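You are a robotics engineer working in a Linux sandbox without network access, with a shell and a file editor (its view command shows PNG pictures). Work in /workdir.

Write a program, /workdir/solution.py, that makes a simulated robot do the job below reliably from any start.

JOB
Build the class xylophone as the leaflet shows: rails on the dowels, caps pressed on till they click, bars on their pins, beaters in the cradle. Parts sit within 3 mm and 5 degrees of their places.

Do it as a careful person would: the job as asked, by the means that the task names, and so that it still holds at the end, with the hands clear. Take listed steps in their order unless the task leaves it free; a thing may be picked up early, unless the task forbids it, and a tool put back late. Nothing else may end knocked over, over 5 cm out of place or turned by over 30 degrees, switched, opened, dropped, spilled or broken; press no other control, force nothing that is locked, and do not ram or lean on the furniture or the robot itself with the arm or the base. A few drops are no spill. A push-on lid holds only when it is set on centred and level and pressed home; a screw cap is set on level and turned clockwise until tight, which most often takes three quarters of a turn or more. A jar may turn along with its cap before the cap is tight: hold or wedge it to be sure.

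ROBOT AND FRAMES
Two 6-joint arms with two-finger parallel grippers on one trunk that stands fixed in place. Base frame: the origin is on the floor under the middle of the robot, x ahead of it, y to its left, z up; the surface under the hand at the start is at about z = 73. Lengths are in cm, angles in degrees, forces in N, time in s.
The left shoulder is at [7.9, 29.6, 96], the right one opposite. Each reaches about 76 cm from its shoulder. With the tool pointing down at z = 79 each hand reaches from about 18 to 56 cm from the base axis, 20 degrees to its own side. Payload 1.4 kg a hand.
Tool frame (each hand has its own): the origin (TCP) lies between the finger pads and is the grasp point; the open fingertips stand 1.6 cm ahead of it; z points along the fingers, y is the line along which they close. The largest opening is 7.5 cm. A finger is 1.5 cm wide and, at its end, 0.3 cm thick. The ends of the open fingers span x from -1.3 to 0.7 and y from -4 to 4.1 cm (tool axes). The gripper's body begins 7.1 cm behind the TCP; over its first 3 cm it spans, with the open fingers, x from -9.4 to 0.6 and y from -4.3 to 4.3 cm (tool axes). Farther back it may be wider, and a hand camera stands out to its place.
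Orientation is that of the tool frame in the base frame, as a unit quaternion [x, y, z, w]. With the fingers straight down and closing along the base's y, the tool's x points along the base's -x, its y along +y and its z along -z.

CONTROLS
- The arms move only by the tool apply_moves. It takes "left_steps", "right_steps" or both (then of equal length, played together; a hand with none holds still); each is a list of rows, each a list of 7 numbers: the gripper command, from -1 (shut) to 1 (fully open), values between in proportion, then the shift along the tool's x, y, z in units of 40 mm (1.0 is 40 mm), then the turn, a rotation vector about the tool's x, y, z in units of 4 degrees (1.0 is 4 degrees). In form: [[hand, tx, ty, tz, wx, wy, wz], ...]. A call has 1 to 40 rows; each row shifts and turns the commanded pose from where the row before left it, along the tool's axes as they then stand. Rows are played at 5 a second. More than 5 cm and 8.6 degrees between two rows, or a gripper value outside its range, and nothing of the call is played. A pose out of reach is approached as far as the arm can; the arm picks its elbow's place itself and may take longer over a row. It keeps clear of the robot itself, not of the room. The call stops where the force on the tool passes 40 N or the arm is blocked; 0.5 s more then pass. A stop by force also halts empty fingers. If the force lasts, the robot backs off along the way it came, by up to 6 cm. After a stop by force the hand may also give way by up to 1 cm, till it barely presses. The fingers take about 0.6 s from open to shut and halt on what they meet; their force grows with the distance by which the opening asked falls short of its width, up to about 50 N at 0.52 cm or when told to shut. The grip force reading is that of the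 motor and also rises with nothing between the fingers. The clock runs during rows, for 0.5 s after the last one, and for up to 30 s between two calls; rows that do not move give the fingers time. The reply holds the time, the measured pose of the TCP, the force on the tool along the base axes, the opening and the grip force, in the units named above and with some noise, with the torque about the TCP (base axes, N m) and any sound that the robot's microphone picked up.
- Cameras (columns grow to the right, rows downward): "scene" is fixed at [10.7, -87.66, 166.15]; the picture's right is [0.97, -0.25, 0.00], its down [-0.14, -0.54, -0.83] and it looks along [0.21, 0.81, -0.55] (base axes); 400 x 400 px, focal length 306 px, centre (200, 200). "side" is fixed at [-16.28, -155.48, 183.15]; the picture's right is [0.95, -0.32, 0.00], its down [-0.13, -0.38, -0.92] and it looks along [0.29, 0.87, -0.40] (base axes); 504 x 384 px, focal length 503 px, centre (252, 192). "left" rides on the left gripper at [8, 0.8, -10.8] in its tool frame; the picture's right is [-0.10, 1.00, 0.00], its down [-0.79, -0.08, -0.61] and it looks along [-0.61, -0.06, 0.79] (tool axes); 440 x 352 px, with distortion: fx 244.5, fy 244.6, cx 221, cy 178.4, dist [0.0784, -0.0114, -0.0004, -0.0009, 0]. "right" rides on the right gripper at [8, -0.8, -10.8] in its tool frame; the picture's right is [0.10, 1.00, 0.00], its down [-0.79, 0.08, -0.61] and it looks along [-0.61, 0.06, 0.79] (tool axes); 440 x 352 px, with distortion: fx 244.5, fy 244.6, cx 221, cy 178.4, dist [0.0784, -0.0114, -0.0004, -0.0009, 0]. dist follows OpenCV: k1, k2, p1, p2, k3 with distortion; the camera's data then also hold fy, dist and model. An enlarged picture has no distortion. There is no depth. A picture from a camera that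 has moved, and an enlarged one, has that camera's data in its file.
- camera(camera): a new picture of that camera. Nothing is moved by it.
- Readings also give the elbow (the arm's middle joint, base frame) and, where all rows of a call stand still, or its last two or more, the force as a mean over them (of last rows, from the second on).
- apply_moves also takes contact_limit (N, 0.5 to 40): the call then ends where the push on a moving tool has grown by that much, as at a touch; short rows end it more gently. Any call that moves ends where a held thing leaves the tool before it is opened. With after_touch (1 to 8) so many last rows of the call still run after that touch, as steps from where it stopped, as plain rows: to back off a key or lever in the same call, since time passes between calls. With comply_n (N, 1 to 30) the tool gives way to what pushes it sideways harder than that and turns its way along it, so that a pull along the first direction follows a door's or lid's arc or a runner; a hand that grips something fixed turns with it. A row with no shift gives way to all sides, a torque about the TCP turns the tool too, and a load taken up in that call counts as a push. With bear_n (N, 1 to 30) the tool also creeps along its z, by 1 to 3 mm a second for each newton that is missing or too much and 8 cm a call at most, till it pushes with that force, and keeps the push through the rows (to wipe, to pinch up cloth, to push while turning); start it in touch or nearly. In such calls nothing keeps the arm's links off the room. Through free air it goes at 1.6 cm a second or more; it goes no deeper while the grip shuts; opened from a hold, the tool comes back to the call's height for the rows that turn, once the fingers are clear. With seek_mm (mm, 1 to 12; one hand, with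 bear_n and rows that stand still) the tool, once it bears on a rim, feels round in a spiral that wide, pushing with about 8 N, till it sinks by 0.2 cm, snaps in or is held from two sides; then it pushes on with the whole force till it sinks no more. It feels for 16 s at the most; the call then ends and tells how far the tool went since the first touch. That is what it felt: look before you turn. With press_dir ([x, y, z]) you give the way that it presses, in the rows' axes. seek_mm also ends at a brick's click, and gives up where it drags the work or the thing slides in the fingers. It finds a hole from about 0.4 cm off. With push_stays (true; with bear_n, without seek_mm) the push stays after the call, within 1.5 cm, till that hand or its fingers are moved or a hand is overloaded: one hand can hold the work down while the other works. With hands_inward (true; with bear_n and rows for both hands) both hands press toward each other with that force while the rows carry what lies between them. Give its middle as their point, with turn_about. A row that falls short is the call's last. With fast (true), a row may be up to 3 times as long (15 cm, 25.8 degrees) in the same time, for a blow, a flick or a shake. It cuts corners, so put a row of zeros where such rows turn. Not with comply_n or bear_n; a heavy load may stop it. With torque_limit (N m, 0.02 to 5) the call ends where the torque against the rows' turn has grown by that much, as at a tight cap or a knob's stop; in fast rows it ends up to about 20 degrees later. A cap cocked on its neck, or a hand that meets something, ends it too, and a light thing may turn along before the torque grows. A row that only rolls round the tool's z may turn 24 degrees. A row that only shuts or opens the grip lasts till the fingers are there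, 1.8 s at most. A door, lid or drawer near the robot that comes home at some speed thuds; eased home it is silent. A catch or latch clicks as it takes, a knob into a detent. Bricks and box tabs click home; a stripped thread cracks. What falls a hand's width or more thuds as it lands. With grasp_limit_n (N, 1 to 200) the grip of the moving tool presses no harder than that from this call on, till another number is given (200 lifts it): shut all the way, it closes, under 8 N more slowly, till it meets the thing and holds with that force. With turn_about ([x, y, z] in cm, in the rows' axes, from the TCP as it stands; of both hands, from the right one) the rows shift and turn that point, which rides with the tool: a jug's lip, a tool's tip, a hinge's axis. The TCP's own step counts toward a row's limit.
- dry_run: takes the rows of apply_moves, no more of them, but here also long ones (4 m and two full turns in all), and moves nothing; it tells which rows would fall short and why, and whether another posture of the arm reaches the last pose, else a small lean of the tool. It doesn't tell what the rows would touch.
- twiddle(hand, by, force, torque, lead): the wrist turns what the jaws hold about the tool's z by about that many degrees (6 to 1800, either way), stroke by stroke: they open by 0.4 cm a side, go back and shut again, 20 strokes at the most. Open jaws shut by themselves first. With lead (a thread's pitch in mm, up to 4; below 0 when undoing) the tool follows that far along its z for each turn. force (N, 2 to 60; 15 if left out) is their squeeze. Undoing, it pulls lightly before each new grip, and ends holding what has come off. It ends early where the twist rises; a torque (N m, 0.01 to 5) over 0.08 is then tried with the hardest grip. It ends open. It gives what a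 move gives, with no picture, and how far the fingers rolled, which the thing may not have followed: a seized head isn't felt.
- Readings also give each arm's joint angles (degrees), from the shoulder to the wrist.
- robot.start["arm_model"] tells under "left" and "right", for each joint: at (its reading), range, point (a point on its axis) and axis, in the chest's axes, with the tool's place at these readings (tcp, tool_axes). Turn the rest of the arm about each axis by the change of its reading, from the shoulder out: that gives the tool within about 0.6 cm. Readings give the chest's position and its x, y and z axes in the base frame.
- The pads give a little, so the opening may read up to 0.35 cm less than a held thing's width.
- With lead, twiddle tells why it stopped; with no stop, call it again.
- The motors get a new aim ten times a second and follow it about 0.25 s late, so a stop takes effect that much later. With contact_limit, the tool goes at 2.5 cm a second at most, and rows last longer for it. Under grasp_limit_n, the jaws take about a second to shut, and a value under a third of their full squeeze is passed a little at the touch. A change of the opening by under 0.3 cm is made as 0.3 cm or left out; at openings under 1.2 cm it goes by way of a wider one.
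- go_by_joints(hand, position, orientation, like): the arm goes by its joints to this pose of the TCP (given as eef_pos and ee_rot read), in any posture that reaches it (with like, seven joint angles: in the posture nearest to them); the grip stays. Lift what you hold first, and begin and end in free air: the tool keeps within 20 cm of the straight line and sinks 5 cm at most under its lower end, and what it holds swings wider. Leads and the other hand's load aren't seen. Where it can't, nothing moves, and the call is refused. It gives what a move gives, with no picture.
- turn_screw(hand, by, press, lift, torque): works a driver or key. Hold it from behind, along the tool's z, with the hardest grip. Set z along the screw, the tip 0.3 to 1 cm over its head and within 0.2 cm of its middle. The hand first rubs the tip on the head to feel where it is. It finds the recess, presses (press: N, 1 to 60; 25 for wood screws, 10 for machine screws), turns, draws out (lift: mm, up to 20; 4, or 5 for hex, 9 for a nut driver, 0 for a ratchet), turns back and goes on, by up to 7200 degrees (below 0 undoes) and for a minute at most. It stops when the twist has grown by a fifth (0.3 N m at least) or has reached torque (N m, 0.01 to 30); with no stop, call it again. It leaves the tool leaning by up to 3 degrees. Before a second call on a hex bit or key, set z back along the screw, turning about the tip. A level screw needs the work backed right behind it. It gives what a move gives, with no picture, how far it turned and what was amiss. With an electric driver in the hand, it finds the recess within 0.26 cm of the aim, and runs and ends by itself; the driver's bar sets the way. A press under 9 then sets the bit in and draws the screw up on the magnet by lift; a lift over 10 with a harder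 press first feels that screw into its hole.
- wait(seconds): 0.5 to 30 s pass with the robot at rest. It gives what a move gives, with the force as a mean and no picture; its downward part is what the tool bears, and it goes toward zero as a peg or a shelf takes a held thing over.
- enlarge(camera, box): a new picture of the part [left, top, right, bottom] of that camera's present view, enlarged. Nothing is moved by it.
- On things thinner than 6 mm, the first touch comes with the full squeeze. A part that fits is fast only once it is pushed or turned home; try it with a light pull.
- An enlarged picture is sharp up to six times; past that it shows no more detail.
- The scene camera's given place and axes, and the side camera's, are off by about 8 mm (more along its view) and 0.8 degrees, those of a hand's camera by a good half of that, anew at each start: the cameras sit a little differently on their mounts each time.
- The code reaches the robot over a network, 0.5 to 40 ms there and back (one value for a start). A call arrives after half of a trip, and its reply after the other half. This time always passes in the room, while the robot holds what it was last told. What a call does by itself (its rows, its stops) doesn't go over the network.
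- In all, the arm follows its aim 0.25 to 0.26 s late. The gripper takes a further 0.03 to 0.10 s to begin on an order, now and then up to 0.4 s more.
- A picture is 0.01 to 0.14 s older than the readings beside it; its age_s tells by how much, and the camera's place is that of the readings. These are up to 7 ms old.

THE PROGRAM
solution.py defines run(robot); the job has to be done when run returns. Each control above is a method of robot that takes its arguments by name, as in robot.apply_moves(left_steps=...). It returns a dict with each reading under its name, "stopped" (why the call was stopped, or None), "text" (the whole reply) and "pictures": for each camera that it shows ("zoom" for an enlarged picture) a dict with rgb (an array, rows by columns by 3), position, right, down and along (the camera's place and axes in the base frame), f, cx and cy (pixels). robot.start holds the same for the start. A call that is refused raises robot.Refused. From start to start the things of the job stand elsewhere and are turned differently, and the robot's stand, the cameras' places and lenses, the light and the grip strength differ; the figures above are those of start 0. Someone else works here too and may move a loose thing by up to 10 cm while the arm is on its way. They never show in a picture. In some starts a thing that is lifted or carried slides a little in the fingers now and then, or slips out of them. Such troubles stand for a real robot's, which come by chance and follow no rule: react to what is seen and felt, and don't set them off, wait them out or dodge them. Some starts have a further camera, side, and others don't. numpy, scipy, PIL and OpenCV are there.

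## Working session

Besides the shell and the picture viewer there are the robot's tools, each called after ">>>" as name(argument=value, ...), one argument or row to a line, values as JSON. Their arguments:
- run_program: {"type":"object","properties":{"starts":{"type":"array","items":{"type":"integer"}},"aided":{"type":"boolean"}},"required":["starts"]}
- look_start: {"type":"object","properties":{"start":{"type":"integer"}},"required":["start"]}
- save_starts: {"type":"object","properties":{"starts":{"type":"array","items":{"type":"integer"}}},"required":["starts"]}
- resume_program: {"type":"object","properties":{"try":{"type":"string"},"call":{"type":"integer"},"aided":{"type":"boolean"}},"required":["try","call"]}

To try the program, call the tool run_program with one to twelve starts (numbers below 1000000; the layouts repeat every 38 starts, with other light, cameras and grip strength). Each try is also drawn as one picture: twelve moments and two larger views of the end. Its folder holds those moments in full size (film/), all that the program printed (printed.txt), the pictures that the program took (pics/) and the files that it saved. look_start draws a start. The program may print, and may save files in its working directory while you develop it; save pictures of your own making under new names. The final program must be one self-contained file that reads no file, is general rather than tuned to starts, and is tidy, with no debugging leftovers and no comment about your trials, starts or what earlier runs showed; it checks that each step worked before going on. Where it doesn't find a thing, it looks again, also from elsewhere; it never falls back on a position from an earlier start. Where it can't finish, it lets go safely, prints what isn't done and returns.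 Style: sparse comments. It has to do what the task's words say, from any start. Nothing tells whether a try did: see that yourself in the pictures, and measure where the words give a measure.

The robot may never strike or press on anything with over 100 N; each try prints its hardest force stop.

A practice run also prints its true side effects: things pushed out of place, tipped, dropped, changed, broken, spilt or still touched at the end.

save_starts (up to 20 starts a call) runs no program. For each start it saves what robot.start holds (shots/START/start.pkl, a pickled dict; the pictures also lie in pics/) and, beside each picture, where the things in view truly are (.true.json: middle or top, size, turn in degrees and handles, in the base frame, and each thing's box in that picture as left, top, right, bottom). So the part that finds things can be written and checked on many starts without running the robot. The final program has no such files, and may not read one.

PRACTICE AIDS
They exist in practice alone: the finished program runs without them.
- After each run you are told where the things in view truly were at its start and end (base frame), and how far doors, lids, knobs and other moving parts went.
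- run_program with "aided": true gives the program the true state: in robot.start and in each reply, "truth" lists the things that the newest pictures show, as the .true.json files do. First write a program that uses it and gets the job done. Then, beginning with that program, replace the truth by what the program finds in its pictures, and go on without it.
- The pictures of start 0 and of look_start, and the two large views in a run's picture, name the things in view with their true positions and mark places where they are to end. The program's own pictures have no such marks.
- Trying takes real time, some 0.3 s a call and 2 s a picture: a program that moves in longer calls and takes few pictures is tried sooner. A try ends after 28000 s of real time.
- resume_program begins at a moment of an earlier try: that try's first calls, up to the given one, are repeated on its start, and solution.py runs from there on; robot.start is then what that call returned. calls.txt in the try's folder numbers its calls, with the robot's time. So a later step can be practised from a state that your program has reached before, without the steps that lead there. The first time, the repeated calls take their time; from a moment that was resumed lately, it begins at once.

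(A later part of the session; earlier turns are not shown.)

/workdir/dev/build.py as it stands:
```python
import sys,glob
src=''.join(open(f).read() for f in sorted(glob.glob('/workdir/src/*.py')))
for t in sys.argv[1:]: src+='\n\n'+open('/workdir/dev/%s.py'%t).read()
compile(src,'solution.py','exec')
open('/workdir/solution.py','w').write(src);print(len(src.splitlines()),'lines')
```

```bash
cd /workdir; cat src/f_plan.py src/g_eyes.py
```

```text
# ---------------------------------------------------------------- choosing arms, grips and ways

Move = namedtuple("Move", "cost arm grip spares target")
HOVER = 4.5


def effort(arm, T):
    """How awkward these tool poses are for the arm, with the lift above them; infinite out of reach."""
    q = arm.cal.joints(np.array([T, T + HOVER * np.outer((0, 0, 1, 0), (0, 0, 0, 1))]))
    least, stretch = slack(arm.side, q).min(0), np.clip(-q[..., 2].min(0) / (30 * DEG) - 1, 0, None)
    lean = np.arccos(np.clip(-T[..., 2, 2], -1, 1))
    cost = (lean / (33 * DEG)) ** 3 + 1.5 * np.clip(1 - least / (15 * DEG), 0, 1) ** 2 + 2 * stretch ** 2
    return np.where((least > 1.5 * DEG) & (lean < 52 * DEG), cost + 0.6 * np.abs(T[..., 2, 0] + 0.2), np.inf)


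def room(relief, part, poses, spares=(-0.1, 0.1, 0.3, 0.5, 0.8, 1.1, 1.5)):
    """For each tool pose on the part, how far each finger can stand off it; -1 where the hand doesn't fit."""
    ends = (FINGER_END + np.outer(np.add(spares, part.width / 2), Y)[:, None]) * MIRROR[:, None]
    free = relief.gaps(poses, ends) > -0.1
    free &= relief.gaps(poses, hand_cloud(part.width + 1, False), 0.5)[:, None, None] > 0.6
    return np.r_[-1, spares][np.cumprod(free, -1).sum(-1)]


def hidden(arm, T, point):
    """Whether the robot's plate hides the point from the camera, at these tool poses."""
    back = inv(arm.cal.base(arm.cal.x))
    (x, _, z), point = np.moveaxis((back @ T @ arm.eye)[..., :3, 3], -1, 0), apply(back, point) - 1.3 * X
    return (x - point[0]) * (PLATE.high[2] - point[2]) < (PLATE.high[0] - point[0]) * np.maximum(z - point[2], PLATE.high[2] - point[2])


def best_move(relief, arms, part, T, targets, shunned=()):
    """The easiest way to take the part from T to one of the targets in one grip, or None."""
    grips, costs = part.grips(T)
    moves = []
    for arm in arms:
        table = costs + effort(arm, T @ grips) + effort(arm, targets[:, None] @ grips)
        table += sum(0.5 * np.exp(-((grips - grip) ** 2).sum((1, 2)) / 0.1) for other, grip in shunned if other is arm)
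        table += 1.5 * hidden(arm, T @ grips, apply(T, part.mark))
        useful = np.isfinite(table).any(0)
        if not useful.any():
            continue
        free = room(relief, part, T @ grips[useful])
        table = table[:, useful] + np.where(free.min(1) > -1, 2 * np.clip(1 - free.min(1) / 1.1, 0, None) ** 2, np.inf)
        t, g = np.unravel_index(np.argsort(table, None)[:min(np.isfinite(table).sum(), 600)], table.shape)
        fitting = room(relief, part, targets[t] @ grips[useful][g], [0.1]).min(1) > 0
        for t, g in zip(t[fitting][:1], g[fitting]):
            moves.append(Move(table[t, g], arm, grips[useful][g], np.clip(free[g] / 2, 0.1, part.spare), targets[t]))
    return min(moves, key=lambda move: move.cost, default=None)


def reach_costs(arms, part, T, spots, others):
    """For each spot, the least effort of one grip (as for a part lying at T) that serves it and one of the others."""
    grips, costs = part.grips(T)
    best = np.full(len(spots), np.inf)
    for arm in arms:
        fixed = costs + effort(arm, others[:, None] @ grips).min(0, initial=np.inf)
        useful = np.argsort(fixed)[:min(np.isfinite(fixed).sum(), 80)]
        best = np.minimum(best, (fixed[useful] + effort(arm, spots[:, None] @ grips[useful])).min(1, initial=np.inf))
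    return best


def plan(kit, arms, part, targets, shunned=()):
    """The next move that brings the part to one of the targets: at once, or by way of a spot on the board."""
    relief = Relief(kit.obstacles(part))
    best = best_move(relief, arms, part, part.T, targets, shunned)
    if best and best.cost < 3.5:
        return best
    spots = kit.spots(part, part.rest)
    if not len(spots):
        return best
    ranks = reach_costs(arms, part, part.T, spots, part.T[None]) + reach_costs(arms, part, spots[0], spots, targets)
    ranks += 0.01 * np.linalg.norm(spots[:, :3, 3] - part.T[:3, 3], axis=1)
    for k in np.argsort(ranks)[:min(np.isfinite(ranks).sum(), 12)]:
        if best and ranks[k] + 2 >= best.cost:
            break
        first = best_move(relief, arms, part, part.T, spots[k][None], shunned)
        second = first and best_move(relief, arms, part, spots[k], targets)
        if second and (not best or first.cost + second.cost + 2 < best.cost):
            best = first._replace(cost=first.cost + second.cost + 2)
    return best


def nearest_spot(kit, arm):
    """Where the arm can most easily set down what it holds."""
    part = arm.holds
    spots = kit.spots(part, part.rest)
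    costs = effort(arm, spots @ arm.grip) + 0.03 * np.linalg.norm(spots[:, :3, 3] - arm.T[:3, 3], axis=1)
    spots = spots[np.argsort(costs)[:np.isfinite(costs).sum()]]
    for spot in spots[room(Relief(kit.obstacles(part)), part, spots @ arm.grip, [0.5]).min(1) > 0]:
        return spot
    raise Trouble(f"there is no room to set the {part.name} down")


def view(arm, point, height):
    """A tool pose that high over the point from which the camera sees it past the fingers; None if out of reach."""
    bearing = np.arctan2(point[1] - 30 * arm.side, point[0] - 6)
    angles = np.array(list(itertools.product(np.arange(-75, 76, 15), np.arange(-35, 41, 5)))) * DEG
    poses = np.array([tool((0, 0, point[2] + height), yaw, pitch) for yaw, pitch in angles])
    cameras = poses @ arm.eye
    rays = cameras[:, :3, :3] @ (0, -0.25, 1)
    poses[:, :2, 3] = (point - cameras[:, :3, 3] + rays * (cameras[:, 2, 3:] - point[2]) / rays[:, 2:])[:, :2]
    cost = np.abs(angles - (0.3 * bearing, 0)) @ (0.4, 1)
    cost += sum(hidden(arm, poses, point - X * back) for back in (0, 3, 6))
    cost[arm.slack(poses) < 5 * DEG] = np.inf
    return poses[cost.argmin()] if np.isfinite(cost).any() else None


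def route(kit, arm, goal):
    """Tool poses from here to the goal: up, across as low as is safe, and down."""
    start, part = arm.T, arm.holds
    cloud, relief = hand_cloud(round(max(arm.gap, arm.opening), 1))[::2], Relief(kit.obstacles(part))
    if part:
        cloud = np.vstack([cloud, apply(inv(arm.grip), part.cloud)])
    least = min(arm.slack(start), arm.slack(goal), 1 * DEG) - 0.5 * DEG
    for height in np.arange(min(start[2, 3], goal[2, 3]), 104, 1.5):
        up, down = arm.ascent(start, height), arm.ascent(goal, height)[::-1]
        a, b = up[-1], down[0]
        qa, qb = arm.cal.joints(np.array([a, b]))
        length = np.linalg.norm(b[:3, 3] - a[:3, 3])
        rows = max(length / 3.5, np.abs(qb - qa).max() / (6.5 * DEG)) / (0.5 if part else 0.7)
        shares = 0.5 - 0.5 * np.cos(np.linspace(0, np.pi, int(rows) + 2))
        arc = np.array([arm.cal.tool(q) for q in qa + np.outer(shares, qb - qa)])
        chord = a[:3, 3] + np.outer(shares, b[:3, 3] - a[:3, 3])
        for bulge in ((0, 0, 0), (1, 1, 0), (1, 1, 1)):
            across = arc.copy()
            across[:, :3, 3] = chord + bulge * (arc[:, :3, 3] - chord)
            path, lowest = up[1:] + list(across) + down[1:], (cloud @ across[:, 2, :3].T + across[:, 2, 3]).min()
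            if lowest > kit.T[2, 3] + 2.6 and relief.gaps(across, cloud, 1.3).min() > 1.3:
                if arm.slack(np.array(path)).min() > least:
                    return path
    raise Trouble("no free way for the arm")


# ---------------------------------------------------------------- looking

class Eyes:
    """Keeps the arms' calibrations and the parts' poses up to date from the hands' cameras."""

    def __init__(self, kit):
        self.kit = kit

    def hand(self, arm, T, held=True):
        scene = [(hand_shade(round(arm.gap, 1)), T), ([PLATE], T @ inv(arm.T) @ arm.cal.base(arm.cal.x))]
        return scene + [(arm.holds.shape, T @ inv(arm.grip))] if held and arm.holds else scene

    def find_camera(self, arm):
        """Finds how the camera sits on the hand, from the open fingertips in its picture."""
        gap, here = round(arm.gap, 1), np.eye(4)
        pic = arm.photo(apply(arm.T, Z * 0.5), 2.4)
        match = Match([pic], arm.mount, [(fingertips(gap), here)], [], arm.mount[:3, 3], spread(0.45, 0.4),
                      [(hand_shade(gap, False), here)])
        return match.share, inv(match.moved(here)) @ arm.mount

    def find_box(self, arm):
        """Looks for the box's brown from above and sets the arm's calibration roughly by it; tells whether it is seen."""
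        pic, camera = arm.photo(), arm.T @ arm.eye
        x, y = np.mgrid[10:90:0.5, -60:60:0.5]
        P = apply(inv(camera), np.dstack([x, y, np.full_like(x, TABLE + 3.5)]))
        uv, free = pic.project(P), render(pic, camera, self.hand(arm, arm.T))[0] != "hand"
        seen = pic.inside(uv) & (P[..., 2] > 5) & (sample(ndimage.minimum_filter(free, 15).astype(np.float32), uv) > 0.5)
        light, red, yellow = np.moveaxis(sample(pic.tones, uv), -1, 0)
        bright = seen & (light >= np.percentile(light[seen], 70))
        light, red, yellow = (a - np.median(a[bright]) for a in (light, red, yellow))
        brown = (light < -0.3) & (red > 0.12) & (red < 0.75) & (yellow > 0)
        evidence = np.where(brown, 1, np.where(light < -0.3, -0.3, -1)).astype(np.float32) * seen
        best, grid = (300, None), np.dstack([*np.mgrid[-22:22.1:0.5, -22:22.1:0.5], np.zeros((89, 89))])
        for yaw in np.arange(-30, 31, 5) * DEG:
            outside = (np.abs(grid @ rot(Z * yaw))[..., :2] - (10.8, 16.75)).max(-1)
            kernel = np.where(outside < 0, 1, -0.7 * (outside < 2.5)).astype(np.float32)
            score = cv2.filter2D(evidence, -1, kernel, borderType=cv2.BORDER_CONSTANT) / 4 - 60 * abs(yaw)
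            k = np.unravel_index(score.argmax(), score.shape)
            if score[k] > best[0]:
                best = score[k], flat(x[k], y[k], TABLE + BOARD_THICKNESS, yaw)
        box = best[1]
        if box is None:
            return False
        if self.kit.T is None:
            self.kit.T = pose(box[:3, 3])
        H = np.eye(6)
        H[:3, 3:] = np.cross(box[:3, 3] - arm.T[:3, 3], np.eye(3))
        H = H[[0, 1, 5]] / np.array([[1.5], [1.5], [5 * DEG]])
        arm.cal.learn(arm.q, self.kit.T @ inv(box) @ arm.T, H.T @ H)
        return self.find_arm(arm, [pic])

    def find_arm(self, arm, pics):
        """Finds where the tool truly is, from the box, the board and the fitted parts in its pictures.

        The farther that is from where it should be, the more edges have to speak for it.
        """
        best = None
        for extra in (spread(0.08, 0.2), spread(0.6, 2)):
            T, cov = arm.T, 2 * arm.cal.doubt(arm.q) + extra
            for _ in range(3):
                match = Match(pics, T @ arm.eye, self.kit.landmarks(), self.hand(arm, T), T[:3, 3], cov,
                              self.kit.others(arm.holds))
                T, cov = inv(match.moved(np.eye(4))) @ T, spread(0.3, 1)
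                if np.linalg.norm(match.shift * (1, 1, 1, 20, 20, 20)) < 0.6 or match.count < 80:
                    break
            surprise = arm.cal.surprise(arm.q, T, match.info)
            if match.share > 0.5 and match.count > min(25 + 4 * surprise, 130) and (not best or match.count > 1.15 * best[0]):
                best = match.count, T, match.info
                if match.share > 0.7:
                    break
        if best:
            arm.cal.learn(arm.q, *best[1:])
        return bool(best)

    def look(self, arm, point=None, zoom=2.5):
        arm.settle()
        pics = [arm.photo()] + ([] if point is None else [arm.photo(point, zoom)])
        self.find_arm(arm, pics)
        return pics

    def match(self, arm, pics, part, T, cov):
        """The part's pose near T that suits the pictures best, and the share of its outline seen there."""
        held = part is arm.holds
        others = self.kit.landmarks() + self.kit.others(part, arm.holds) + self.hand(arm, arm.T, not held)
        pivot = apply(arm.T, Z * PAD) if held else apply(T, part.mark)
        match = Match(pics, arm.T @ arm.eye, [(part.shape, T)], others, pivot, cov)
        if part.rolls is not None:
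            axis = T[:3, :3] @ part.rolls
            match.shift[3:] -= (match.shift[3:] @ axis) * axis
        return match.moved(T), match.share * (match.count >= 10)

    def either(self, arm, pics, part, T, likely, possible):
        """Matches with the likely spread, and with the wider one if that leaves doubt."""
        found, share = self.match(arm, pics, part, T, likely)
        if share < 0.8:
            other, _ = self.match(arm, pics, part, T, possible)
            other, better = self.match(arm, pics, part, other, 0.2 * possible)
            if better > share + 0.1 and (part is arm.holds or self.kit.bears(part, other)):
                return other, better
        return found, share

    def patches(self, arm, pic, part):
        """For each patch of the part's colour that nothing known explains, a list of the poses that it suggests."""
        camera = arm.T @ arm.eye
        expected, ground = render(pic, camera, self.kit.obstacles(part) + self.hand(arm, arm.T))
        free = ~ndimage.binary_dilation(np.isin(expected, part.shades + ["hand"]), iterations=3)
        mask = ndimage.binary_fill_holes(coloured(pic, expected, part.colour) & free & ~np.isin(expected, ("", "paper")))
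        rays = pic.rays(np.indices(pic.size).T.astype(float)) @ camera[:3, :3].T
        size = (ground - camera[2, 3]) / np.minimum(rays[..., 2], -0.01) / pic.f
        core = ndimage.distance_transform_edt(mask) * size > 0.45
        labels, count = ndimage.label(ndimage.binary_closing(mask, iterations=2) if part.kind == "rail" else core)

        def visible(P):
            uv = pic.project(apply(inv(camera), P))
            return pic.inside(uv, 1) and free[int(uv[1]), int(uv[0])]

        for pixels in (labels == k + 1 for k in range(count)):
            if part.kind != "rail":
                pixels = mask & (ndimage.distance_transform_edt(~pixels) * size < 0.55)
            levels, counts = np.unique(ground[pixels].round(1), return_counts=True)
            guesses = []
            for level in levels[np.argsort(-counts)[:2]] if pixels.sum() > 20 else ():
                P = camera[:3, 3] + rays[pixels] * (level + part.patch[2] - camera[2, 3]) / rays[pixels][:, 2:]
                if 17 < P[:, 0].mean() < 85:
                    guesses += self.kit.guesses(part, P, visible)
            if guesses:
                yield guesses

    def detect(self, arm, pics, part):
        """The part's likeliest pose anywhere in the first picture, and the share of its outline seen there."""
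        best = None, 0
        for guesses in self.patches(arm, pics[0], part):
            close = pics[:1] + ([arm.photo(apply(guesses[0], part.mark), 4.5)] if part.patch[0] < 3 else [])
            for T in guesses:
                found = self.either(arm, close, part, T, *part.doubts(T))
                best = max(best, found, key=lambda f: f[1] - 0.1 * (f is found and T is not guesses[0]))
                if best[1] > 0.85:
                    return best
        return best

    def gone(self, arm, pic, part):
        """Whether the picture plainly shows the part's spot, with neither its colour nor its outline."""
        camera, scene = arm.T @ arm.eye, self.kit.obstacles(part) + self.hand(arm, arm.T)
        mark = apply(part.T, part.mark)
        if not pic.inside(pic.project(apply(inv(camera), mark)), 10) or unit(mark - camera[:3, 3])[2] > -0.6:
            return False
        expected, heights = render(pic, camera, scene + [(part.shape, part.T)])
        own = np.isin(expected, part.shades) & (heights > render(pic, camera, scene)[1])
        own &= ~ndimage.binary_dilation(expected == "hand", iterations=6)
        near = ndimage.binary_dilation(coloured(pic, expected, part.colour), iterations=4)
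        if own.sum() < 100 or near[own].mean() > 0.4:
            return False
        return self.match(arm, [pic], part, part.T, part.doubts(part.T)[0])[1] < 0.5

    def scan(self, arm, pics, least=0.78):
        """Forgets the loose parts that have gone from their spots, and looks for all whose poses are unknown."""
        parts, absent = [p for p in self.kit.parts if not p.fitted and p is not arm.holds], set()
        for part in parts:
            if part.T is not None and self.gone(arm, pics[0], part):
                part.lose()
        for part in parts:
            if part.T is None and part.kind not in absent:
                T, share = self.detect(arm, pics, part)
                if share > least:
                    part.T = T
                else:
                    absent.add(part.kind)

    def see_lying(self, arm, part, around=False):
        """Looks at a part where it is thought to lie, or also around; tells whether it is seen."""
        pics = self.look(arm, apply(part.T, part.mark))
        T, share = self.either(arm, pics, part, part.T, spread((0.3, 0.3, 0.08), (0.5, 0.5, 3)), spread((1, 1, 0.4), 6))
        if around and share < 0.8:
            T, share = max((T, share), self.detect(arm, pics, part), key=lambda found: found[1] + 0.1 * (found[0] is T))
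        if share > 0.55:
            part.T = T
        if around:
            self.scan(arm, pics)
        return share > 0.55 and part.T is not None

    def see_held(self, arm, target):
        """Looks at how the part sits between the fingers, and at its target; tells whether it is held."""
        part, point = arm.holds, apply(arm.T, Z * PAD)
        if part.kind == "rail":
            point = min(apply(target, part.keys + Z * 2), key=lambda key: np.linalg.norm(key - point))
        pics = self.look(arm, point)
        likely, possible = spread((0.08, 0.06, 0.08), (0.7, 1.2, 0.7), arm.T), spread((0.6, 0.1, 0.6), (2, 12, 2), arm.T)
        T, share = self.either(arm, pics, part, arm.T @ inv(arm.grip), likely, possible)
        if share > 0.5:
            arm.grip = inv(T) @ arm.T
        return share > 0.5
```

```bash
cd /workdir; cat src/h_job.py; cat dev/dbg.py dev/drop.py dev/drop0.py
```

```text
# ---------------------------------------------------------------- the job

class Job:
    def __init__(self, robot):
        self.kit = Kit()
        self.eyes = Eyes(self.kit)
        self.arms = [Arm(robot, "left"), Arm(robot, "right")]
        self.shunned = []

    def home(self, arm):
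        return tool((26, 47 * arm.side, 95), 40 * DEG * arm.side, 10 * DEG)

    def park(self, arm):
        if np.linalg.norm(arm.T[:3, 3] - self.home(arm)[:3, 3]) > 8:
            arm.run(route(self.kit, arm, self.home(arm)))

    def find_bearings(self, arm):
        """Finds how the arm's camera sits, and then where the box is."""
        found = []
        for T in [self.home(arm)] + [tool((x, y * arm.side, 95), 0, 5 * DEG) for x, y in ((30, 35), (30, 25), (38, 42))]:
            arm.swing(T)
            found.append(self.eyes.find_camera(arm))
            if found[-1][0] > 0.8:
                break
        arm.eye = max(found, key=lambda f: f[0])[1]
        for x, y in ((30, 8), (34, 20), (34, -4), (40, 10), (30, 32)):
            arm.swing(tool((x, y * arm.side, 97), 0, 5 * DEG))
            if self.eyes.find_box(arm):
                return
        raise Trouble("the box isn't seen")

    def travel(self, arm, goal, opening=0):
        self.park(self.arms[arm is self.arms[0]])
        if 0 < opening < arm.opening:
            arm.fingers(opening)
        arm.run(route(self.kit, arm, goal))
        if opening > arm.opening:
            arm.fingers(opening)
        arm.anchor()

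    def look_at(self, point, height=19, least=0.78):
        arm = self.arms[int(point[1] < self.kit.T[1, 3])]
        goal = view(arm, point, height)
        if goal is not None:
            with contextlib.suppress(Trouble):
                self.travel(arm, goal, 7.5)
                self.eyes.scan(arm, self.eyes.look(arm), least)

    def survey(self):
        for arm in self.arms:
            arm.swing(self.home(arm))
        for arm in self.arms:
            self.find_bearings(arm)
            for x, y in ((-16, 8), (-15, 30), (9, 35)):
                self.look_at(apply(self.kit.T, (x, y * arm.side, 0)))
            self.park(arm)

    def search(self, parts):
        """Looks all over till these parts are found: first where one was last, and in the end from closer by."""
        grid = [(19, 32), (5, 48), (-17, 46), (-22, 26), (-23, 6), (-6, 8), (6, 8), (-4, 28)]
        points = [apply(self.kit.T, (x, y * side, 0)) for x, y in grid for side in (-1, 1)]
        last = [np.r_[p.last[:2], self.kit.T[2, 3]] for p in parts if p.T is None and p.last is not None][:1]
        if last:
            points = last + sorted(points, key=lambda point: np.linalg.norm(point - last[0]))
        for (height, least), point in itertools.product(((19, 0.72), (13, 0.6)), points):
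            if all(p.T is not None for p in parts):
                return
            self.look_at(point, height, least)
        for part in parts:
            part.last = None

    def find_again(self, arm, part):
        """Looks at the part that the arm has come for; it may have been moved meanwhile."""
        before = part.T
        if not self.eyes.see_lying(arm, part, around=True):
            part.lose(before[:3, 3])
            raise Trouble(f"the {part.name} isn't where it was")
        if np.linalg.norm(diff(part.T, before) * (1, 1, 1, 10, 10, 10)) > 1.2:
            raise Trouble(f"the {part.name} has moved")

    def pick(self, part, move):
        arm, mark, opening = move.arm, apply(part.T, part.mark), part.width + move.spares.sum()
        approach = move.grip @ pose(Y * (move.spares[0] - move.spares[1]) / 2)
        hover = shifted(part.T @ approach, Z * HOVER)
        outlook = view(arm, mark, 15) if hidden(arm, hover, mark) else None
        self.travel(arm, hover if outlook is None else outlook, opening)
        self.find_again(arm, part)
        if outlook is not None:
            self.travel(arm, shifted(part.T @ approach, Z * HOVER))
            self.eyes.look(arm)
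        self.shunned.append((part, arm, move.grip))
        arm.line(shifted(part.T @ approach, Z * 1.8), 0.7)
        if not arm.lower(part.T @ approach):
            raise Trouble(f"the fingers don't get down around the {part.name}")
        self.eyes.see_lying(arm, part)
        grip = inv(part.T) @ arm.T
        grip = grip @ pose(Y * apply(inv(grip) @ move.grip, Z * PAD)[1])
        arm.fingers(0)
        if not part.gripped(arm.gap):
            part.lose()
            raise Trouble(f"the fingers didn't close on the {part.name}")
        arm.holds, arm.grip = part, grip
        arm.rise(2.5)

    def offset(self, arm, target):
        return arm.holds.misses(arm.T @ inv(arm.grip), target)

    def check_hold(self, arm, target):
        if not (arm.holds.gripped(arm.gap) and self.eyes.see_held(arm, target)):
            raise Trouble(f"the {arm.holds.name} isn't seen between the fingers")
        if arm.slack(target @ arm.grip) < 0:
            raise Trouble(f"the {arm.holds.name} has slid in the fingers")

    def sink(self, arm, target, guide):
        """Lets the held part down onto its pins or dowels and leans on it lightly; tells whether it slid over them."""
        def height():
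            return self.offset(arm, target)[:, 2].mean()

        arm.lower(shifted(target @ arm.grip, Z * (guide - 0.5)), free=False)
        for force in (3, 6):
            if height() > guide - 0.4:
                arm.bear(-Z * force)
        return height() < guide - 0.4

    def lower_onto(self, arm, target):
        """Brings the held part down over its pins or dowels, as far as it goes freely."""
        guide = arm.holds.guide
        self.check_hold(arm, target)
        if np.abs(self.offset(arm, shifted(target, Z * (guide + 2)))).max() > 0.8:
            arm.line(shifted(target @ arm.grip, Z * (guide + 2)), 0.7)
        for aside in [(0, 0, 0)] * 3 + [rot(Z * a * DEG) @ X * 0.15 for a in (0, 180, 90, 270)]:
            aim = shifted(target, aside)
            arm.lower(shifted(aim @ arm.grip, Z * (guide + 0.6)))
            self.check_hold(arm, target)
            if self.sink(arm, aim, guide):
                arm.lower(target @ arm.grip, free=False)
                self.check_hold(arm, target)
                miss = np.abs(self.offset(arm, target))
                if miss[:, :2].max() < 0.45 and miss[:, 2].max() < 0.8:
                    return
            arm.rise(guide + 1.5 - self.offset(arm, target)[:, 2].min())
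        raise Trouble(f"the {arm.holds.name} doesn't go on")

    def press(self, arm):
        """Presses down harder and harder till it clicks, or the hand begins to tip."""
        start = arm.T
        with contextlib.suppress(Trouble):
            for force in (10, 16, 21, 25, 29, 33, 37, 41):
                if not arm.clicked and np.linalg.norm(diff(arm.T, start)[3:]) < 5 * DEG:
                    arm.bear(-Z * force)
        arm.bear(-Z * 0)

    def let_go(self, arm):
        part, arm.holds = arm.holds, None
        arm.fingers(part.width + 0.4)
        arm.rise(HOVER)

    def put_on(self, arm, target):
        part, arm.clicked = arm.holds, False
        self.travel(arm, shifted(target @ arm.grip, Z * (part.guide + 2)))
        self.lower_onto(arm, target)
        if part.kind == "cap":
            self.press(arm)
        part.T = target
        self.let_go(arm)
        if part.kind == "cap":
            fitted = arm.clicked
        else:
            relief = Relief(self.kit.obstacles())
            arm.fingers(next((w for w in (6, 4.5, 3) if relief.gaps(arm.T, hand_cloud(w), 0.5) > 0.5), arm.opening))
            fitted = self.eyes.see_lying(arm, part) and (np.abs(part.misses(part.T, target)) < (0.35, 0.35, 0.45)).all()
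        if not fitted:
            raise Trouble(f"the {part.name} isn't seated")
        part.T, part.fitted = target, True

    def set_down(self, arm, spot):
        self.travel(arm, shifted(spot @ arm.grip, Z * HOVER))
        self.eyes.see_held(arm, spot)
        arm.line(shifted(spot @ arm.grip, Z * 1.2), 0.7)
        arm.lower(shifted(spot @ arm.grip, -Z * 0.1), free=False)
        arm.holds.T = spot
        self.let_go(arm)

    def recover(self, arm):
        """Gets the hand empty and clear again after a step that went wrong."""
        for _ in range(3):
            with contextlib.suppress(Trouble):
                if arm.holds:
                    arm.fingers(0)
                    if not arm.holds.gripped(arm.gap):
                        arm.holds.lose(arm.T[:3, 3])
                        arm.holds = None
                if arm.holds:
                    self.set_down(arm, nearest_spot(self.kit, arm))
                elif arm.T[2, 3] < self.kit.T[2, 3] + 11:
                    arm.fingers(max(arm.opening, arm.gap + 0.5))
                    arm.rise(HOVER)
                return
        raise Trouble(f"the {arm.hand} arm doesn't get clear")

    def choose(self, kind, targets):
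        """The part of this kind that is easiest to bring to the targets, and its next move."""
        parts = [p for p in self.kit.parts if p.kind == kind and not p.fitted]
        for _ in range(3):
            self.search(parts + [p for p in self.kit.parts if p.last is not None])
            known = [p for p in parts if p.T is not None]
            if not known:
                raise Trouble(f"the {parts[0].name} isn't found")
            there = [p for p in known if np.linalg.norm(p.T[:3, 3] - targets[0, :3, 3]) < 2.5]
            moves = [(p, plan(self.kit, self.arms, p, targets, [s[1:] for s in self.shunned if s[0] is p]))
                     for p in there or known]
            if any(move for _, move in moves):
                return min((m for m in moves if m[1]), key=lambda m: m[1].cost)
            for part in there or known:
                part.lose()
        raise Trouble(f"the {parts[0].name} can't be taken where it lies")

    def fit(self, kind, place):
        targets = self.kit.T @ place @ Part(kind).turns
        self.shunned = []
        for _ in range(12):
            part, move = self.choose(kind, targets)
            try:
                self.pick(part, move)
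                if any(np.allclose(move.target, T) for T in targets):
                    return self.put_on(move.arm, move.target)
                self.set_down(move.arm, move.target)
            except Trouble:
                self.recover(move.arm)
        raise Trouble(f"the {part.name} doesn't get to its place")

    def build(self):
        self.survey()
        self.search(self.kit.parts)
        for kind, place in self.kit.steps():
            self.fit(kind, place)

    def finish(self):
        for arm in self.arms:
            with contextlib.suppress(Trouble):
                if self.kit.T is not None:
                    self.recover(arm)
                    self.park(arm)


def run(robot):
    job = Job(robot)
    try:
        job.build()
    except Trouble as trouble:
        left = ", ".join(part.name for part in job.kit.parts if not part.fitted)
        print(f"Not finished: {trouble}. Still to be fitted: {left}.")
    job.finish()
import pickle,time,traceback,os
np.set_printoptions(precision=2,suppress=True,linewidth=200)
SN=open('snaps.pkl','wb');LOG=open('log.txt','w');STATE=dict(t=0,n=0,calls=0,truth={},last=[]);SAVE=[]
def log(*a):
    print('[%d %.0f]'%(STATE['calls'],STATE['t']),*a,file=LOG,flush=True)
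class Spy:
    def __init__(s,r): s.r=r;s.start=r.start;s.Refused=r.Refused;s.take(r.start)
    def take(s,r):
        STATE['t']=r.get('time',STATE['t'])
        if r.get('truth'): STATE['last']=r['truth']
        odd={k:v for k,v in r.items() if not k.startswith(('left_','right_','chest','time','text','pictures','truth','arm_model')) and 'times; it has' not in k and 'joints allow' not in k and 'head pan' not in k and not(k=='stopped' and v is None)}
        odd.pop('stops so far',0)
        if odd: log('   REPLY',odd)
    def __getattr__(s,n):
        f=getattr(s.r,n)
        def g(**k):
            STATE['calls']+=1;r=f(**k);s.take(r);return r
        return g
def d6(d): return '%s %s'%(d[:3],d[3:]/DEG)
def overlay(pic,C,group,others,im=None,col=(0,255,0)):
    im=np.ascontiguousarray(pic.rgb[:,:,::-1]).copy() if im is None else im
    V=inv(C);P,n,st=outline(pic,[(a,V@T) for a,T in group],[(a,V@T) for a,T in others],5)
    for (u,v),k in zip(pic.project(P),st.any(1)): cv2.circle(im,(int(u*8+.5),int(v*8+.5)),4,col if k else (255,255,0),-1,cv2.LINE_AA,3)
    return im
def tr(part,T):
    """truth minus estimate of the part's middle"""
    lo=np.min([s.low for s in part.shape],0);hi=np.max([s.high for s in part.shape],0);c=apply(T,(lo+hi)/2)
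    ts=[t for t in STATE['last'] if part.kind in t['name'].split()]
    if not ts: return ''
    t=min(ts,key=lambda t:np.linalg.norm(np.array(t['centre'])-c))
    return 'truth-est %s yaw %.0f/%.1f tilt %s'%(np.array(t['centre'])-c,t['yaw'],yaw_of(T)/DEG,t['tilt'])
def wrapm(cls,name):
    def deco(f):
        old=getattr(cls,name)
        setattr(cls,name,lambda s,*a,**k:f(old,s,*a,**k))
    return deco
_Match=Match
class Match(_Match):
    def __init__(s,*a):
        _Match.__init__(s,*a);STATE['match']=s
@wrapm(Eyes,'find_arm')
def _(old,s,arm,pics):
    snap=pickle.dumps(dict(truth=STATE['last'],call=STATE['calls'],side=arm.side,cal=(arm.cal.x,arm.cal.P),q=arm.q,eye=arm.eye,gap=arm.gap,grip=arm.grip,holds=s.kit.parts.index(arm.holds) if arm.holds else None,kit=s.kit.T,parts=[(p.T,p.fitted) for p in s.kit.parts],pics=[(p.f,p.centre,p.read[:3,3]) for p in pics]));SN.write(snap);SN.flush()
    T=arm.T;ok=old(s,arm,pics);m=STATE['match']
    log('  reg',arm.hand[0],'OK' if ok else 'FAIL','%.2f/%d'%(m.share,m.count),d6(diff(arm.T,T)),'sd',np.sqrt(np.diag(arm.cal.doubt(arm.q)))[:3]);STATE['pics']=pics
    if not ok: shot(s,arm,pics,None,None,'regfail')
    return ok
def shot(s,arm,pics,part,T,tag):
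    ims=[]
    for p in pics:
        im=overlay(p,arm.T@arm.eye,s.kit.landmarks(),s.hand(arm,arm.T)+s.kit.others(arm.holds))
        if part: im=overlay(p,arm.T@arm.eye,[(part.shape,T)],s.kit.landmarks()+s.kit.others(part,arm.holds)+s.hand(arm,arm.T,False),im,(255,0,255))
        ims.append(im)
    im=np.hstack(ims);n='%04d_%s'%(STATE['calls'],tag);cv2.putText(im,n,(4,345),0,.5,(0,255,255),1);cv2.imwrite('v'+n+'.jpg',im)
@wrapm(Eyes,'either')
def _(old,s,arm,pics,part,T,*a):
    F,sh=old(s,arm,pics,part,T,*a);tag='held' if arm.holds is part else 'lying'
    log('  see',tag,part.kind,'%.2f/%d'%(sh,STATE['match'].count),d6(diff(F,T)),'box',apply(inv(s.kit.T),F[:3,3]),'tilt %.1f'%(np.arccos(min(1,F[2,2]))/DEG));shot(s,arm,pics,part,F,tag+'_'+part.kind)
    return F,sh
@wrapm(Arm,'step')
def _(old,s,goal,*a):
    q=s.q;old(s,goal,*a);log('     step z %.2f'%s.T[2,3],d6(diff(s.T,goal)),'F',s.force.round(0),'| aim',(s.aim-q)/DEG,'went',(s.q-q)/DEG)
@wrapm(Arm,'bear')
def _(old,s,f,*a):
    old(s,f,*a);log('     bear',f,s.T[:3,3],'F',s.force,'gap',s.gap,'CLICK' if s.clicked else '')
@wrapm(Arm,'fingers')
def _(old,s,o):
    old(s,o);log('  fingers %.2f -> %.2f'%(o,s.gap))
@wrapm(Job,'pick')
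def _(old,s,part,m):
    T=part.T@m.grip;log('PICK',part.kind,m.arm.hand,'at',part.T[:3,3],'pitch %.0f yaw %.0f cost %.1f open %.1f'%(np.arcsin(-T[2,0])/DEG,np.arctan2(-T[0,1],T[1,1])/DEG,m.cost,m.spares.sum()),'to',m.target[:3,3]);return old(s,part,m)
@wrapm(Job,'put_on')
def _(old,s,arm,T):
    log('PUT',arm.holds.kind,apply(inv(s.kit.T),T[:3,3]));return old(s,arm,T)
@wrapm(Job,'set_down')
def _(old,s,arm,T):
    log('SET',arm.holds.kind,apply(inv(s.kit.T),T[:3,3]));STATE['notes'].append('set');return old(s,arm,T)
STATE['notes']=[]
def _ti(s,*a):
    Exception.__init__(s,*a);log('TROUBLE',*a);STATE['notes'].append('[%d %s]'%(STATE['calls'],str(a[0]).replace('the ','')[:46]))
Trouble.__init__=_ti
@wrapm(Job,'look_at')
def _(old,s,p,*a):
    log('LOOK',apply(inv(s.kit.T),p),*a);old(s,p,*a);STATE['looks']=STATE.get('looks',0)+1;log('   missing',[q.kind for q in s.kit.parts if q.T is None])
@wrapm(Part,'lose')
def _(old,s,*a):
    log('LOSE',s.kind);STATE['notes'].append('lose '+s.kind);old(s,*a)
@wrapm(Eyes,'find_camera')
def _(old,s,arm):
    r=old(s,arm);log('eye',arm.hand,'%.2f'%r[0],d6(diff(r[1],arm.mount)));return r
@wrapm(Job,'fit')
def _(old,s,kind,place):
    STATE['notes'].append(kind[:3]+'@%d'%STATE['calls']);old(s,kind,place)
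_run=run
def run(robot):
    t0=time.time()
    try: _run(Spy(robot))
    except Exception: print('CRASH',traceback.format_exc(-1)[-330:]);log(traceback.format_exc())
    finally: print(' '.join(STATE['notes']),'| looks',STATE.get('looks'),'real %.0f'%(time.time()-t0))
JL=open('joints.txt','w')
@wrapm(Arm,'note')
def _(old,s,r):
    q=s.q;old(s,r);h=s.hand+'_'
    if q is not None: JL.write(' '.join('%.5f'%v for v in np.r_[STATE['calls'],s.side,r['time'],s.holds is not None,q,s.aim,s.q,r[h+'ft_force'],r[h+'moment'],r[h+'joint angles'],r[h+'eef_pos'],r[h+'ee_rot']])+'\n');JL.flush()
RNG=np.random.default_rng(int(abs(time.time()*1e3))%2**31);DROPPED=set();KINDS=[None]
@wrapm(Job,'put_on')
def _(old,s,arm,T):
    part=arm.holds
    if KINDS[0] is None: KINDS[0]=RNG.random()<DROP_RAILS
    if id(part) in DROPPED or (part.kind=='rail' and not KINDS[0]) or RNG.random()>DROP_SHARE: return old(s,arm,T)
    DROPPED.add(id(part));s.park(s.arms[arm is s.arms[0]])
    path=route(s.kit,arm,shifted(T@arm.grip,Z*(part.guide+2)));k=int(RNG.integers(1,len(path)+1))
    rob=arm.robot;oa=rob.apply_moves
    def am(**kw):
        for rows in kw.values():
            for r in rows[-3:]: r[0]=min(1,(part.width+1.2)/3.75-1)
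        return oa(**kw)
    if k>38: arm.run(path[:k-30]);path=path[k-30:];k=30
    rob.__dict__['apply_moves']=am
    try: arm.run(path[:k+1])
    finally: del rob.__dict__['apply_moves']
    arm.opening=part.width+1.2
    log('DROP',part.kind,s.kit.parts.index(part),'row %d/%d'%(k,len(path)),apply(inv(s.kit.T),arm.T[:3,3]));STATE['notes'].append('DROP')
    raise Trouble('dropped')
@wrapm(Job,'fit')
def _(old,s,kind,place):
    try: old(s,kind,place);log('RESULT ok',kind)
    except Trouble:
        log('RESULT fail',kind);STATE['notes'].append('GIVEUP')
        if kind=='rail': raise
        ps=[p for p in s.kit.parts if p.kind==kind and not p.fitted];p=next((p for p in ps if id(p) in DROPPED),ps[0]);p.fitted=True;p.last=None
        if p.T is None or p.kind=='cap': p.T=s.kit.T@flat(-40,70,-20)
DROP_RAILS,DROP_SHARE=.3,1
@wrapm(Job,'search')
def _(old,s,parts):
    last=[p for p in parts if p.T is None and p.last is not None]
    if not last:
        if s.kit.parts[0].fitted: return
        return old(s,parts)
    p=last[0];pt=np.r_[p.last[:2],s.kit.T[2,3]];name=p.name if p.kind in BARS else p.kind
    for k,(d,h) in enumerate((((0,0),19),((-5,7),17),((-5,-7),17))):
        if id(p) in DROPPED and not hasattr(p,'shown') or k==0: s.look_at(pt+(*d,0),h,.72)
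    p.shown=1;p.last=None
    p.tries=getattr(p,'tries',0)+1
    if p.tries>2: raise Trouble('enough')
@wrapm(Job,'choose')
def _(old,s,kind,targets):
    s.cnt=s.cnt+1 if getattr(s,'tg',None) is targets else 1;s.tg=targets
    if s.cnt>5: raise Trouble('enough')
    return old(s,kind,targets)
@wrapm(Job,'lower_onto')
def _(old,s,arm,T):
    s.nsink=0;return old(s,arm,T)
@wrapm(Job,'sink')
def _(old,s,*a):
    s.nsink+=1
    if s.nsink>3: s.cnt+=2;raise Trouble('no go')
    return old(s,*a)
```

```bash
cd /workdir; python3 dev/build.py; cp solution.py tmp/solution_v1.py; cp -r src tmp/src_v1; cat dev/replay.py dev/drops.py dev/fake.py; cat dev/t40.py; ls runs | tail -5; ls runs/027* | head -20
```

```text
1566 lines
"""rebuilds the state at each look of a run"""
import os;os.environ['OMP_NUM_THREADS']='1'
import sys,glob,json,pickle,time
sys.path.insert(0,'/workdir/dev')
from load import *
load(globals(),'z')
from PIL import Image
np.set_printoptions(precision=2,suppress=True,linewidth=200)
class Run:
    def __init__(s,name):
        s.d=d=glob.glob('/workdir/runs/%s*/'%name)[0];s.snaps=[];f=open(d+'snaps.pkl','rb')
        while True:
            try: s.snaps.append(pickle.load(f))
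            except Exception: break
        calls=[int(l.split()[0]) for l in open(d+'calls.txt') if 'enlarge' in l]
        s.files=dict(zip(calls,sorted(glob.glob(d+'pics/*_zoom.png'),key=lambda f:int(os.path.basename(f).split('_')[0]))))
    def pic(s,c):
        f=s.files[c];j=json.load(open(f[:-3]+'json'));j['rgb']=np.array(Image.open(f).convert('RGB'));return Picture(j)
    def at(s,call,reg=True):
        return s.make([x for x in s.snaps if x['call']<=call][-1],reg)
    def make(s,x,reg=True):
        kit=Kit();kit.T=x['kit']
        for p,(T,fit) in zip(kit.parts,x['parts']): p.T,p.fitted=T,fit
        a=Arm.__new__(Arm);a.side=x['side'];a.hand='left' if a.side>0 else 'right';a.cal=Calibration(a.side);a.cal.x,a.cal.P=(v.copy() for v in x['cal'])
        a.q,a.eye,a.gap,a.grip=x['q'],x['eye'],x['gap'],x['grip'];a.opening=a.gap;a.holds=None if x['holds'] is None else kit.parts[x['holds']]
        n=len(x['pics']);pics=[s.pic(c) for c in range(x['call']-n+1,x['call']+1)]
        for p,(f,c,_) in zip(pics,x['pics']): p.f,p.centre=f,c
        def photo(point=None,zoom=1.):
            w=pics[0]
            if point is None: return w
            uv=w.project(apply(inv(a.T@a.eye),point));c=x['call']+1
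            while c in s.files:
                z=s.pic(c);c+=1
                if abs(z.f/w.f-zoom)<.3 and np.abs(z.project(apply(inv(a.T@a.eye),point))-z.size/2).max()<100: return z
            half=w.size/2/zoom;m=np.clip(uv+.5,half,w.size-half);o=m-half
            rgb=cv2.warpAffine(w.rgb,np.array([[zoom,0,(.5-o[0])*zoom-.5],[0,zoom,(.5-o[1])*zoom-.5]]),tuple(map(int,w.size)),flags=cv2.INTER_CUBIC)
            cx,cy=(w.centre+.5-o)*zoom
            return Picture(dict(rgb=rgb,f=w.f*zoom,cx=cx,cy=cy,position=w.read[:3,3],right=w.read[:3,0],down=w.read[:3,1],along=w.read[:3,2]))
        a.photo=photo;e=Eyes(kit)
        if reg: e.find_arm(a,pics)
        return e,a,pics
def overlay(pic,C,group,others,im=None,col=(0,255,0)):
    im=np.ascontiguousarray(pic.rgb[:,:,::-1]).copy() if im is None else im
    V=inv(C);P,n,st=outline(pic,[(a,V@T) for a,T in group],[(a,V@T) for a,T in others],5)
    for (u,v),k in zip(pic.project(P),st.any(1)): cv2.circle(im,(int(u*8+.5),int(v*8+.5)),4,col if k else (255,255,0),-1,cv2.LINE_AA,3)
    return im
def sheet(ims,cols,out='/workdir/tmp/a.png',scale=1):
    ims=list(ims);ims+=[ims[0]*0]*(-len(ims)%cols);im=np.vstack([np.hstack(ims[i:i+cols]) for i in range(0,len(ims),cols)]);cv2.imwrite(out,cv2.resize(im,None,fx=scale,fy=scale,interpolation=cv2.INTER_AREA))
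from replay import *
import re
def drops(prefix='027'):
    out=[]
    for d in sorted(glob.glob('/workdir/runs/%s_start*/'%prefix)):
        name=d.split('/')[-2];r=Run(name);L=open(d+'log.txt').read().split('\n')
        box=None
        for i,l in enumerate(L):
            if '] DROP' not in l: continue
            call=int(l.split()[0][1:]);kind,idx=l.split()[3],int(l.split()[4]);row=l.split()[6]
            nxt=next((int(x.split()[0][1:]) for x in L[i+1:] if re.search(r'\] (PICK|RESULT)',x)),10**9)
            res=next((x.split()[3] for x in L[i+1:] if '] RESULT' in x),'?')
            after=[s for s in r.snaps if call<s['call']<=nxt];before=[s for s in r.snaps if s['call']<call]
            if not after: continue
            K=after[0]['kit'];mine=lambda s:[t for t in s['truth'] if kind in t['name'].split() and 'lead' not in t['name'] and 'plug' not in t['name']]
            t0=[t for s in r.snaps for t in s['truth'] if 'sound box' in t['name'] or 'work board' in t['name']]
            bt=[t for s in r.snaps[:30] for t in s['truth'] if 'beater' in t['name']]
            old=[np.array(t['centre']) for s in before for t in mine(s)] if kind in('cap','beater','rail') else []
            cand=[t for s in after for t in mine(s) if all(np.linalg.norm(t['centre']-o)>.4 for o in old)]
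            bx=round((bt[0]['centre'][0]-.95-3.9)/5)*5+3.9;by=round((bt[0]['centre'][1]-np.sign(bt[0]['centre'][1]+5)*40.2+1)/5)*5-1
            out.append(dict(run=name,call=call,kind=kind,idx=idx,row=row,res=res,calls=[s['call'] for s in after],t=cand[-1] if cand else None,origin=np.array([bx,by,74.2])))
    return out
if __name__=='__main__':
    D=drops(*sys.argv[1:]);pickle.dump(D,open('/workdir/tmp/drops.pkl','wb'))
    for g in('rail','cap','bar','beater'):
        s=[]
        for k,x in enumerate(D):
            if (x['kind'] if x['kind'] not in BARS else 'bar')!=g: continue
            t=x['t']
            s.append('%d:%s '%(k,x['row'])+('?' if t is None else '%.0f,%.0f,%.1f y%.0f T%d'%(*(t['centre']-x['origin']),(t['yaw']+(90 if g=='bar' else 0)+90)%180-90,t['tilt']))+(' ok' if x['res']=='ok' else ''))
        print(g,len(s),' | '.join(s))
from load import *
import time
from truth import truth
def kit_from(G,Ts):
    globals().update({k:v for k,v in G.items() if not k.startswith('__')})
    kit=Kit();b=[t for t in Ts if 'beater' in t['name']]
    kit.T=flat(round((b[0]['centre'][0]-.95-3.9)/5)*5+3.9,round(np.mean([t['centre'][1] for t in b])),74.2)
    for t in [t for t in Ts if 'yaw' in t]:
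        n,c,yaw=t['name'],t['centre'],t['yaw']*DEG
        kind=n.split()[0] if n.endswith('bar') else n.split()[-1]
        p=next((p for p in kit.parts if p.kind==kind and p.T is None),None)
        if p is None: continue
        z=74.2 if t['foot_top_z'][0]>73.6 else 73.
        p.T=flat(c[0]-.85,c[1],c[2]) if kind=='beater' else flat(c[0],c[1],z,yaw+(kind in BARS)*90*DEG)
    return kit
class Rob:
    Refused=Exception
    def go_by_joints(s,**k): raise Exception
    def __init__(s,k): s.start=pickle.load(open(f'/workdir/shots/{k}/start.pkl','rb'))
def one(k):
    kit=kit_from(globals(),truth(k));r=Rob(k);arms=[Arm(r,h) for h in('left','right')];t0=time.time();out=[]
    for kind,place in kit.steps():
        ps=[p for p in kit.parts if p.kind==kind and not p.fitted and p.T is not None]
        if not ps: out.append(kind+'?');continue
        tg=kit.T@place@ps[0].turns
        for it in range(4):
            ms=[(plan(kit,arms,p,tg),p) for p in ps];ms=[m for m in ms if m[0]]
            if not ms: out.append(kind+' FAIL');ps[0].T=tg[0];ps[0].fitted=True;break
            m,p=min(ms,key=lambda m:m[0].cost);T=m.target@m.grip
            a=m.arm
            try:
                a.q=a.cal.joints(tool([27,46*a.side,96]));route(kit,a,shifted(p.T@m.grip,Z*HOVER))
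                a.q=a.cal.joints(shifted(p.T@m.grip,Z*2.5));a.holds=p;a.grip=m.grip;a.gap=a.opening=p.width
                route(kit,a,shifted(T,Z*(p.guide+2)));e=''
            except Trouble: e='NOWAY'
            a.holds=None;el=a.cal.joints(shifted(T,Z*2))[2]/DEG
            if hidden(a,p.T@m.grip,apply(p.T,p.mark)): e+='H'
            if m.spares.min()<.4: e+='t%.2f'%m.spares.min()
            if el<-45: e+='e%d'%el
            ln=np.arccos(-T[2,2])/DEG
            if e or m.cost>2.5 or ln>30: out.append('%s:%s%d/%.1f%s'%(kind[:3],m.arm.hand[0],ln,m.cost,e))
            p.T=m.target
            if np.abs(tg-m.target).max((1,2)).min()<1e-6: p.fitted=True;break
            out.append('>')
    return '%d %s %.0fs %s'%(k,kit.T[:2,3],time.time()-t0,' '.join(out))
load(globals(),'f')
if __name__=='__main__':
    import multiprocessing as mp
    for r in mp.Pool(2).imap(one,list(map(int,sys.argv[1:])) or range(38)): print(r,flush=True)
from replay import *
r=Run('026_start189');ims=[]
for c in (35,110):
    e,a,pics=r.at(c);part=next(p for p in e.kit.parts if p.kind=='cap' and p.T is None);pic=pics[0]
    expected,ground=render(pic,a.T@a.eye,e.kit.obstacles(part)+e.hand(a,a.T))
    m=coloured(pic,expected,'black');im=pic.rgb[:,:,::-1].copy();im[m]=(0,0,255);im[expected=='hand']//=2;ims.append(im)
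    print(c,[g[0][:3,3] for g in e.patches(a,pic,part)])
sheet(ims,2)
027_start208
027_start212
027_start213
027_start215
027_start221
runs/027_start192:
calls.txt
film
film.png
joints.txt
log.txt
pics
printed.txt
snaps.pkl
solution.py
v0020_lying_rail.jpg
v0021_lying_cap.jpg
v0022_lying_cap.jpg
v0023_lying_cap.jpg
v0024_lying_cap.jpg
v0025_lying_cap.jpg
v0026_lying_cap.jpg
v0027_lying_cap.jpg
v0028_lying_cap.jpg
v0029_lying_cap.jpg
```

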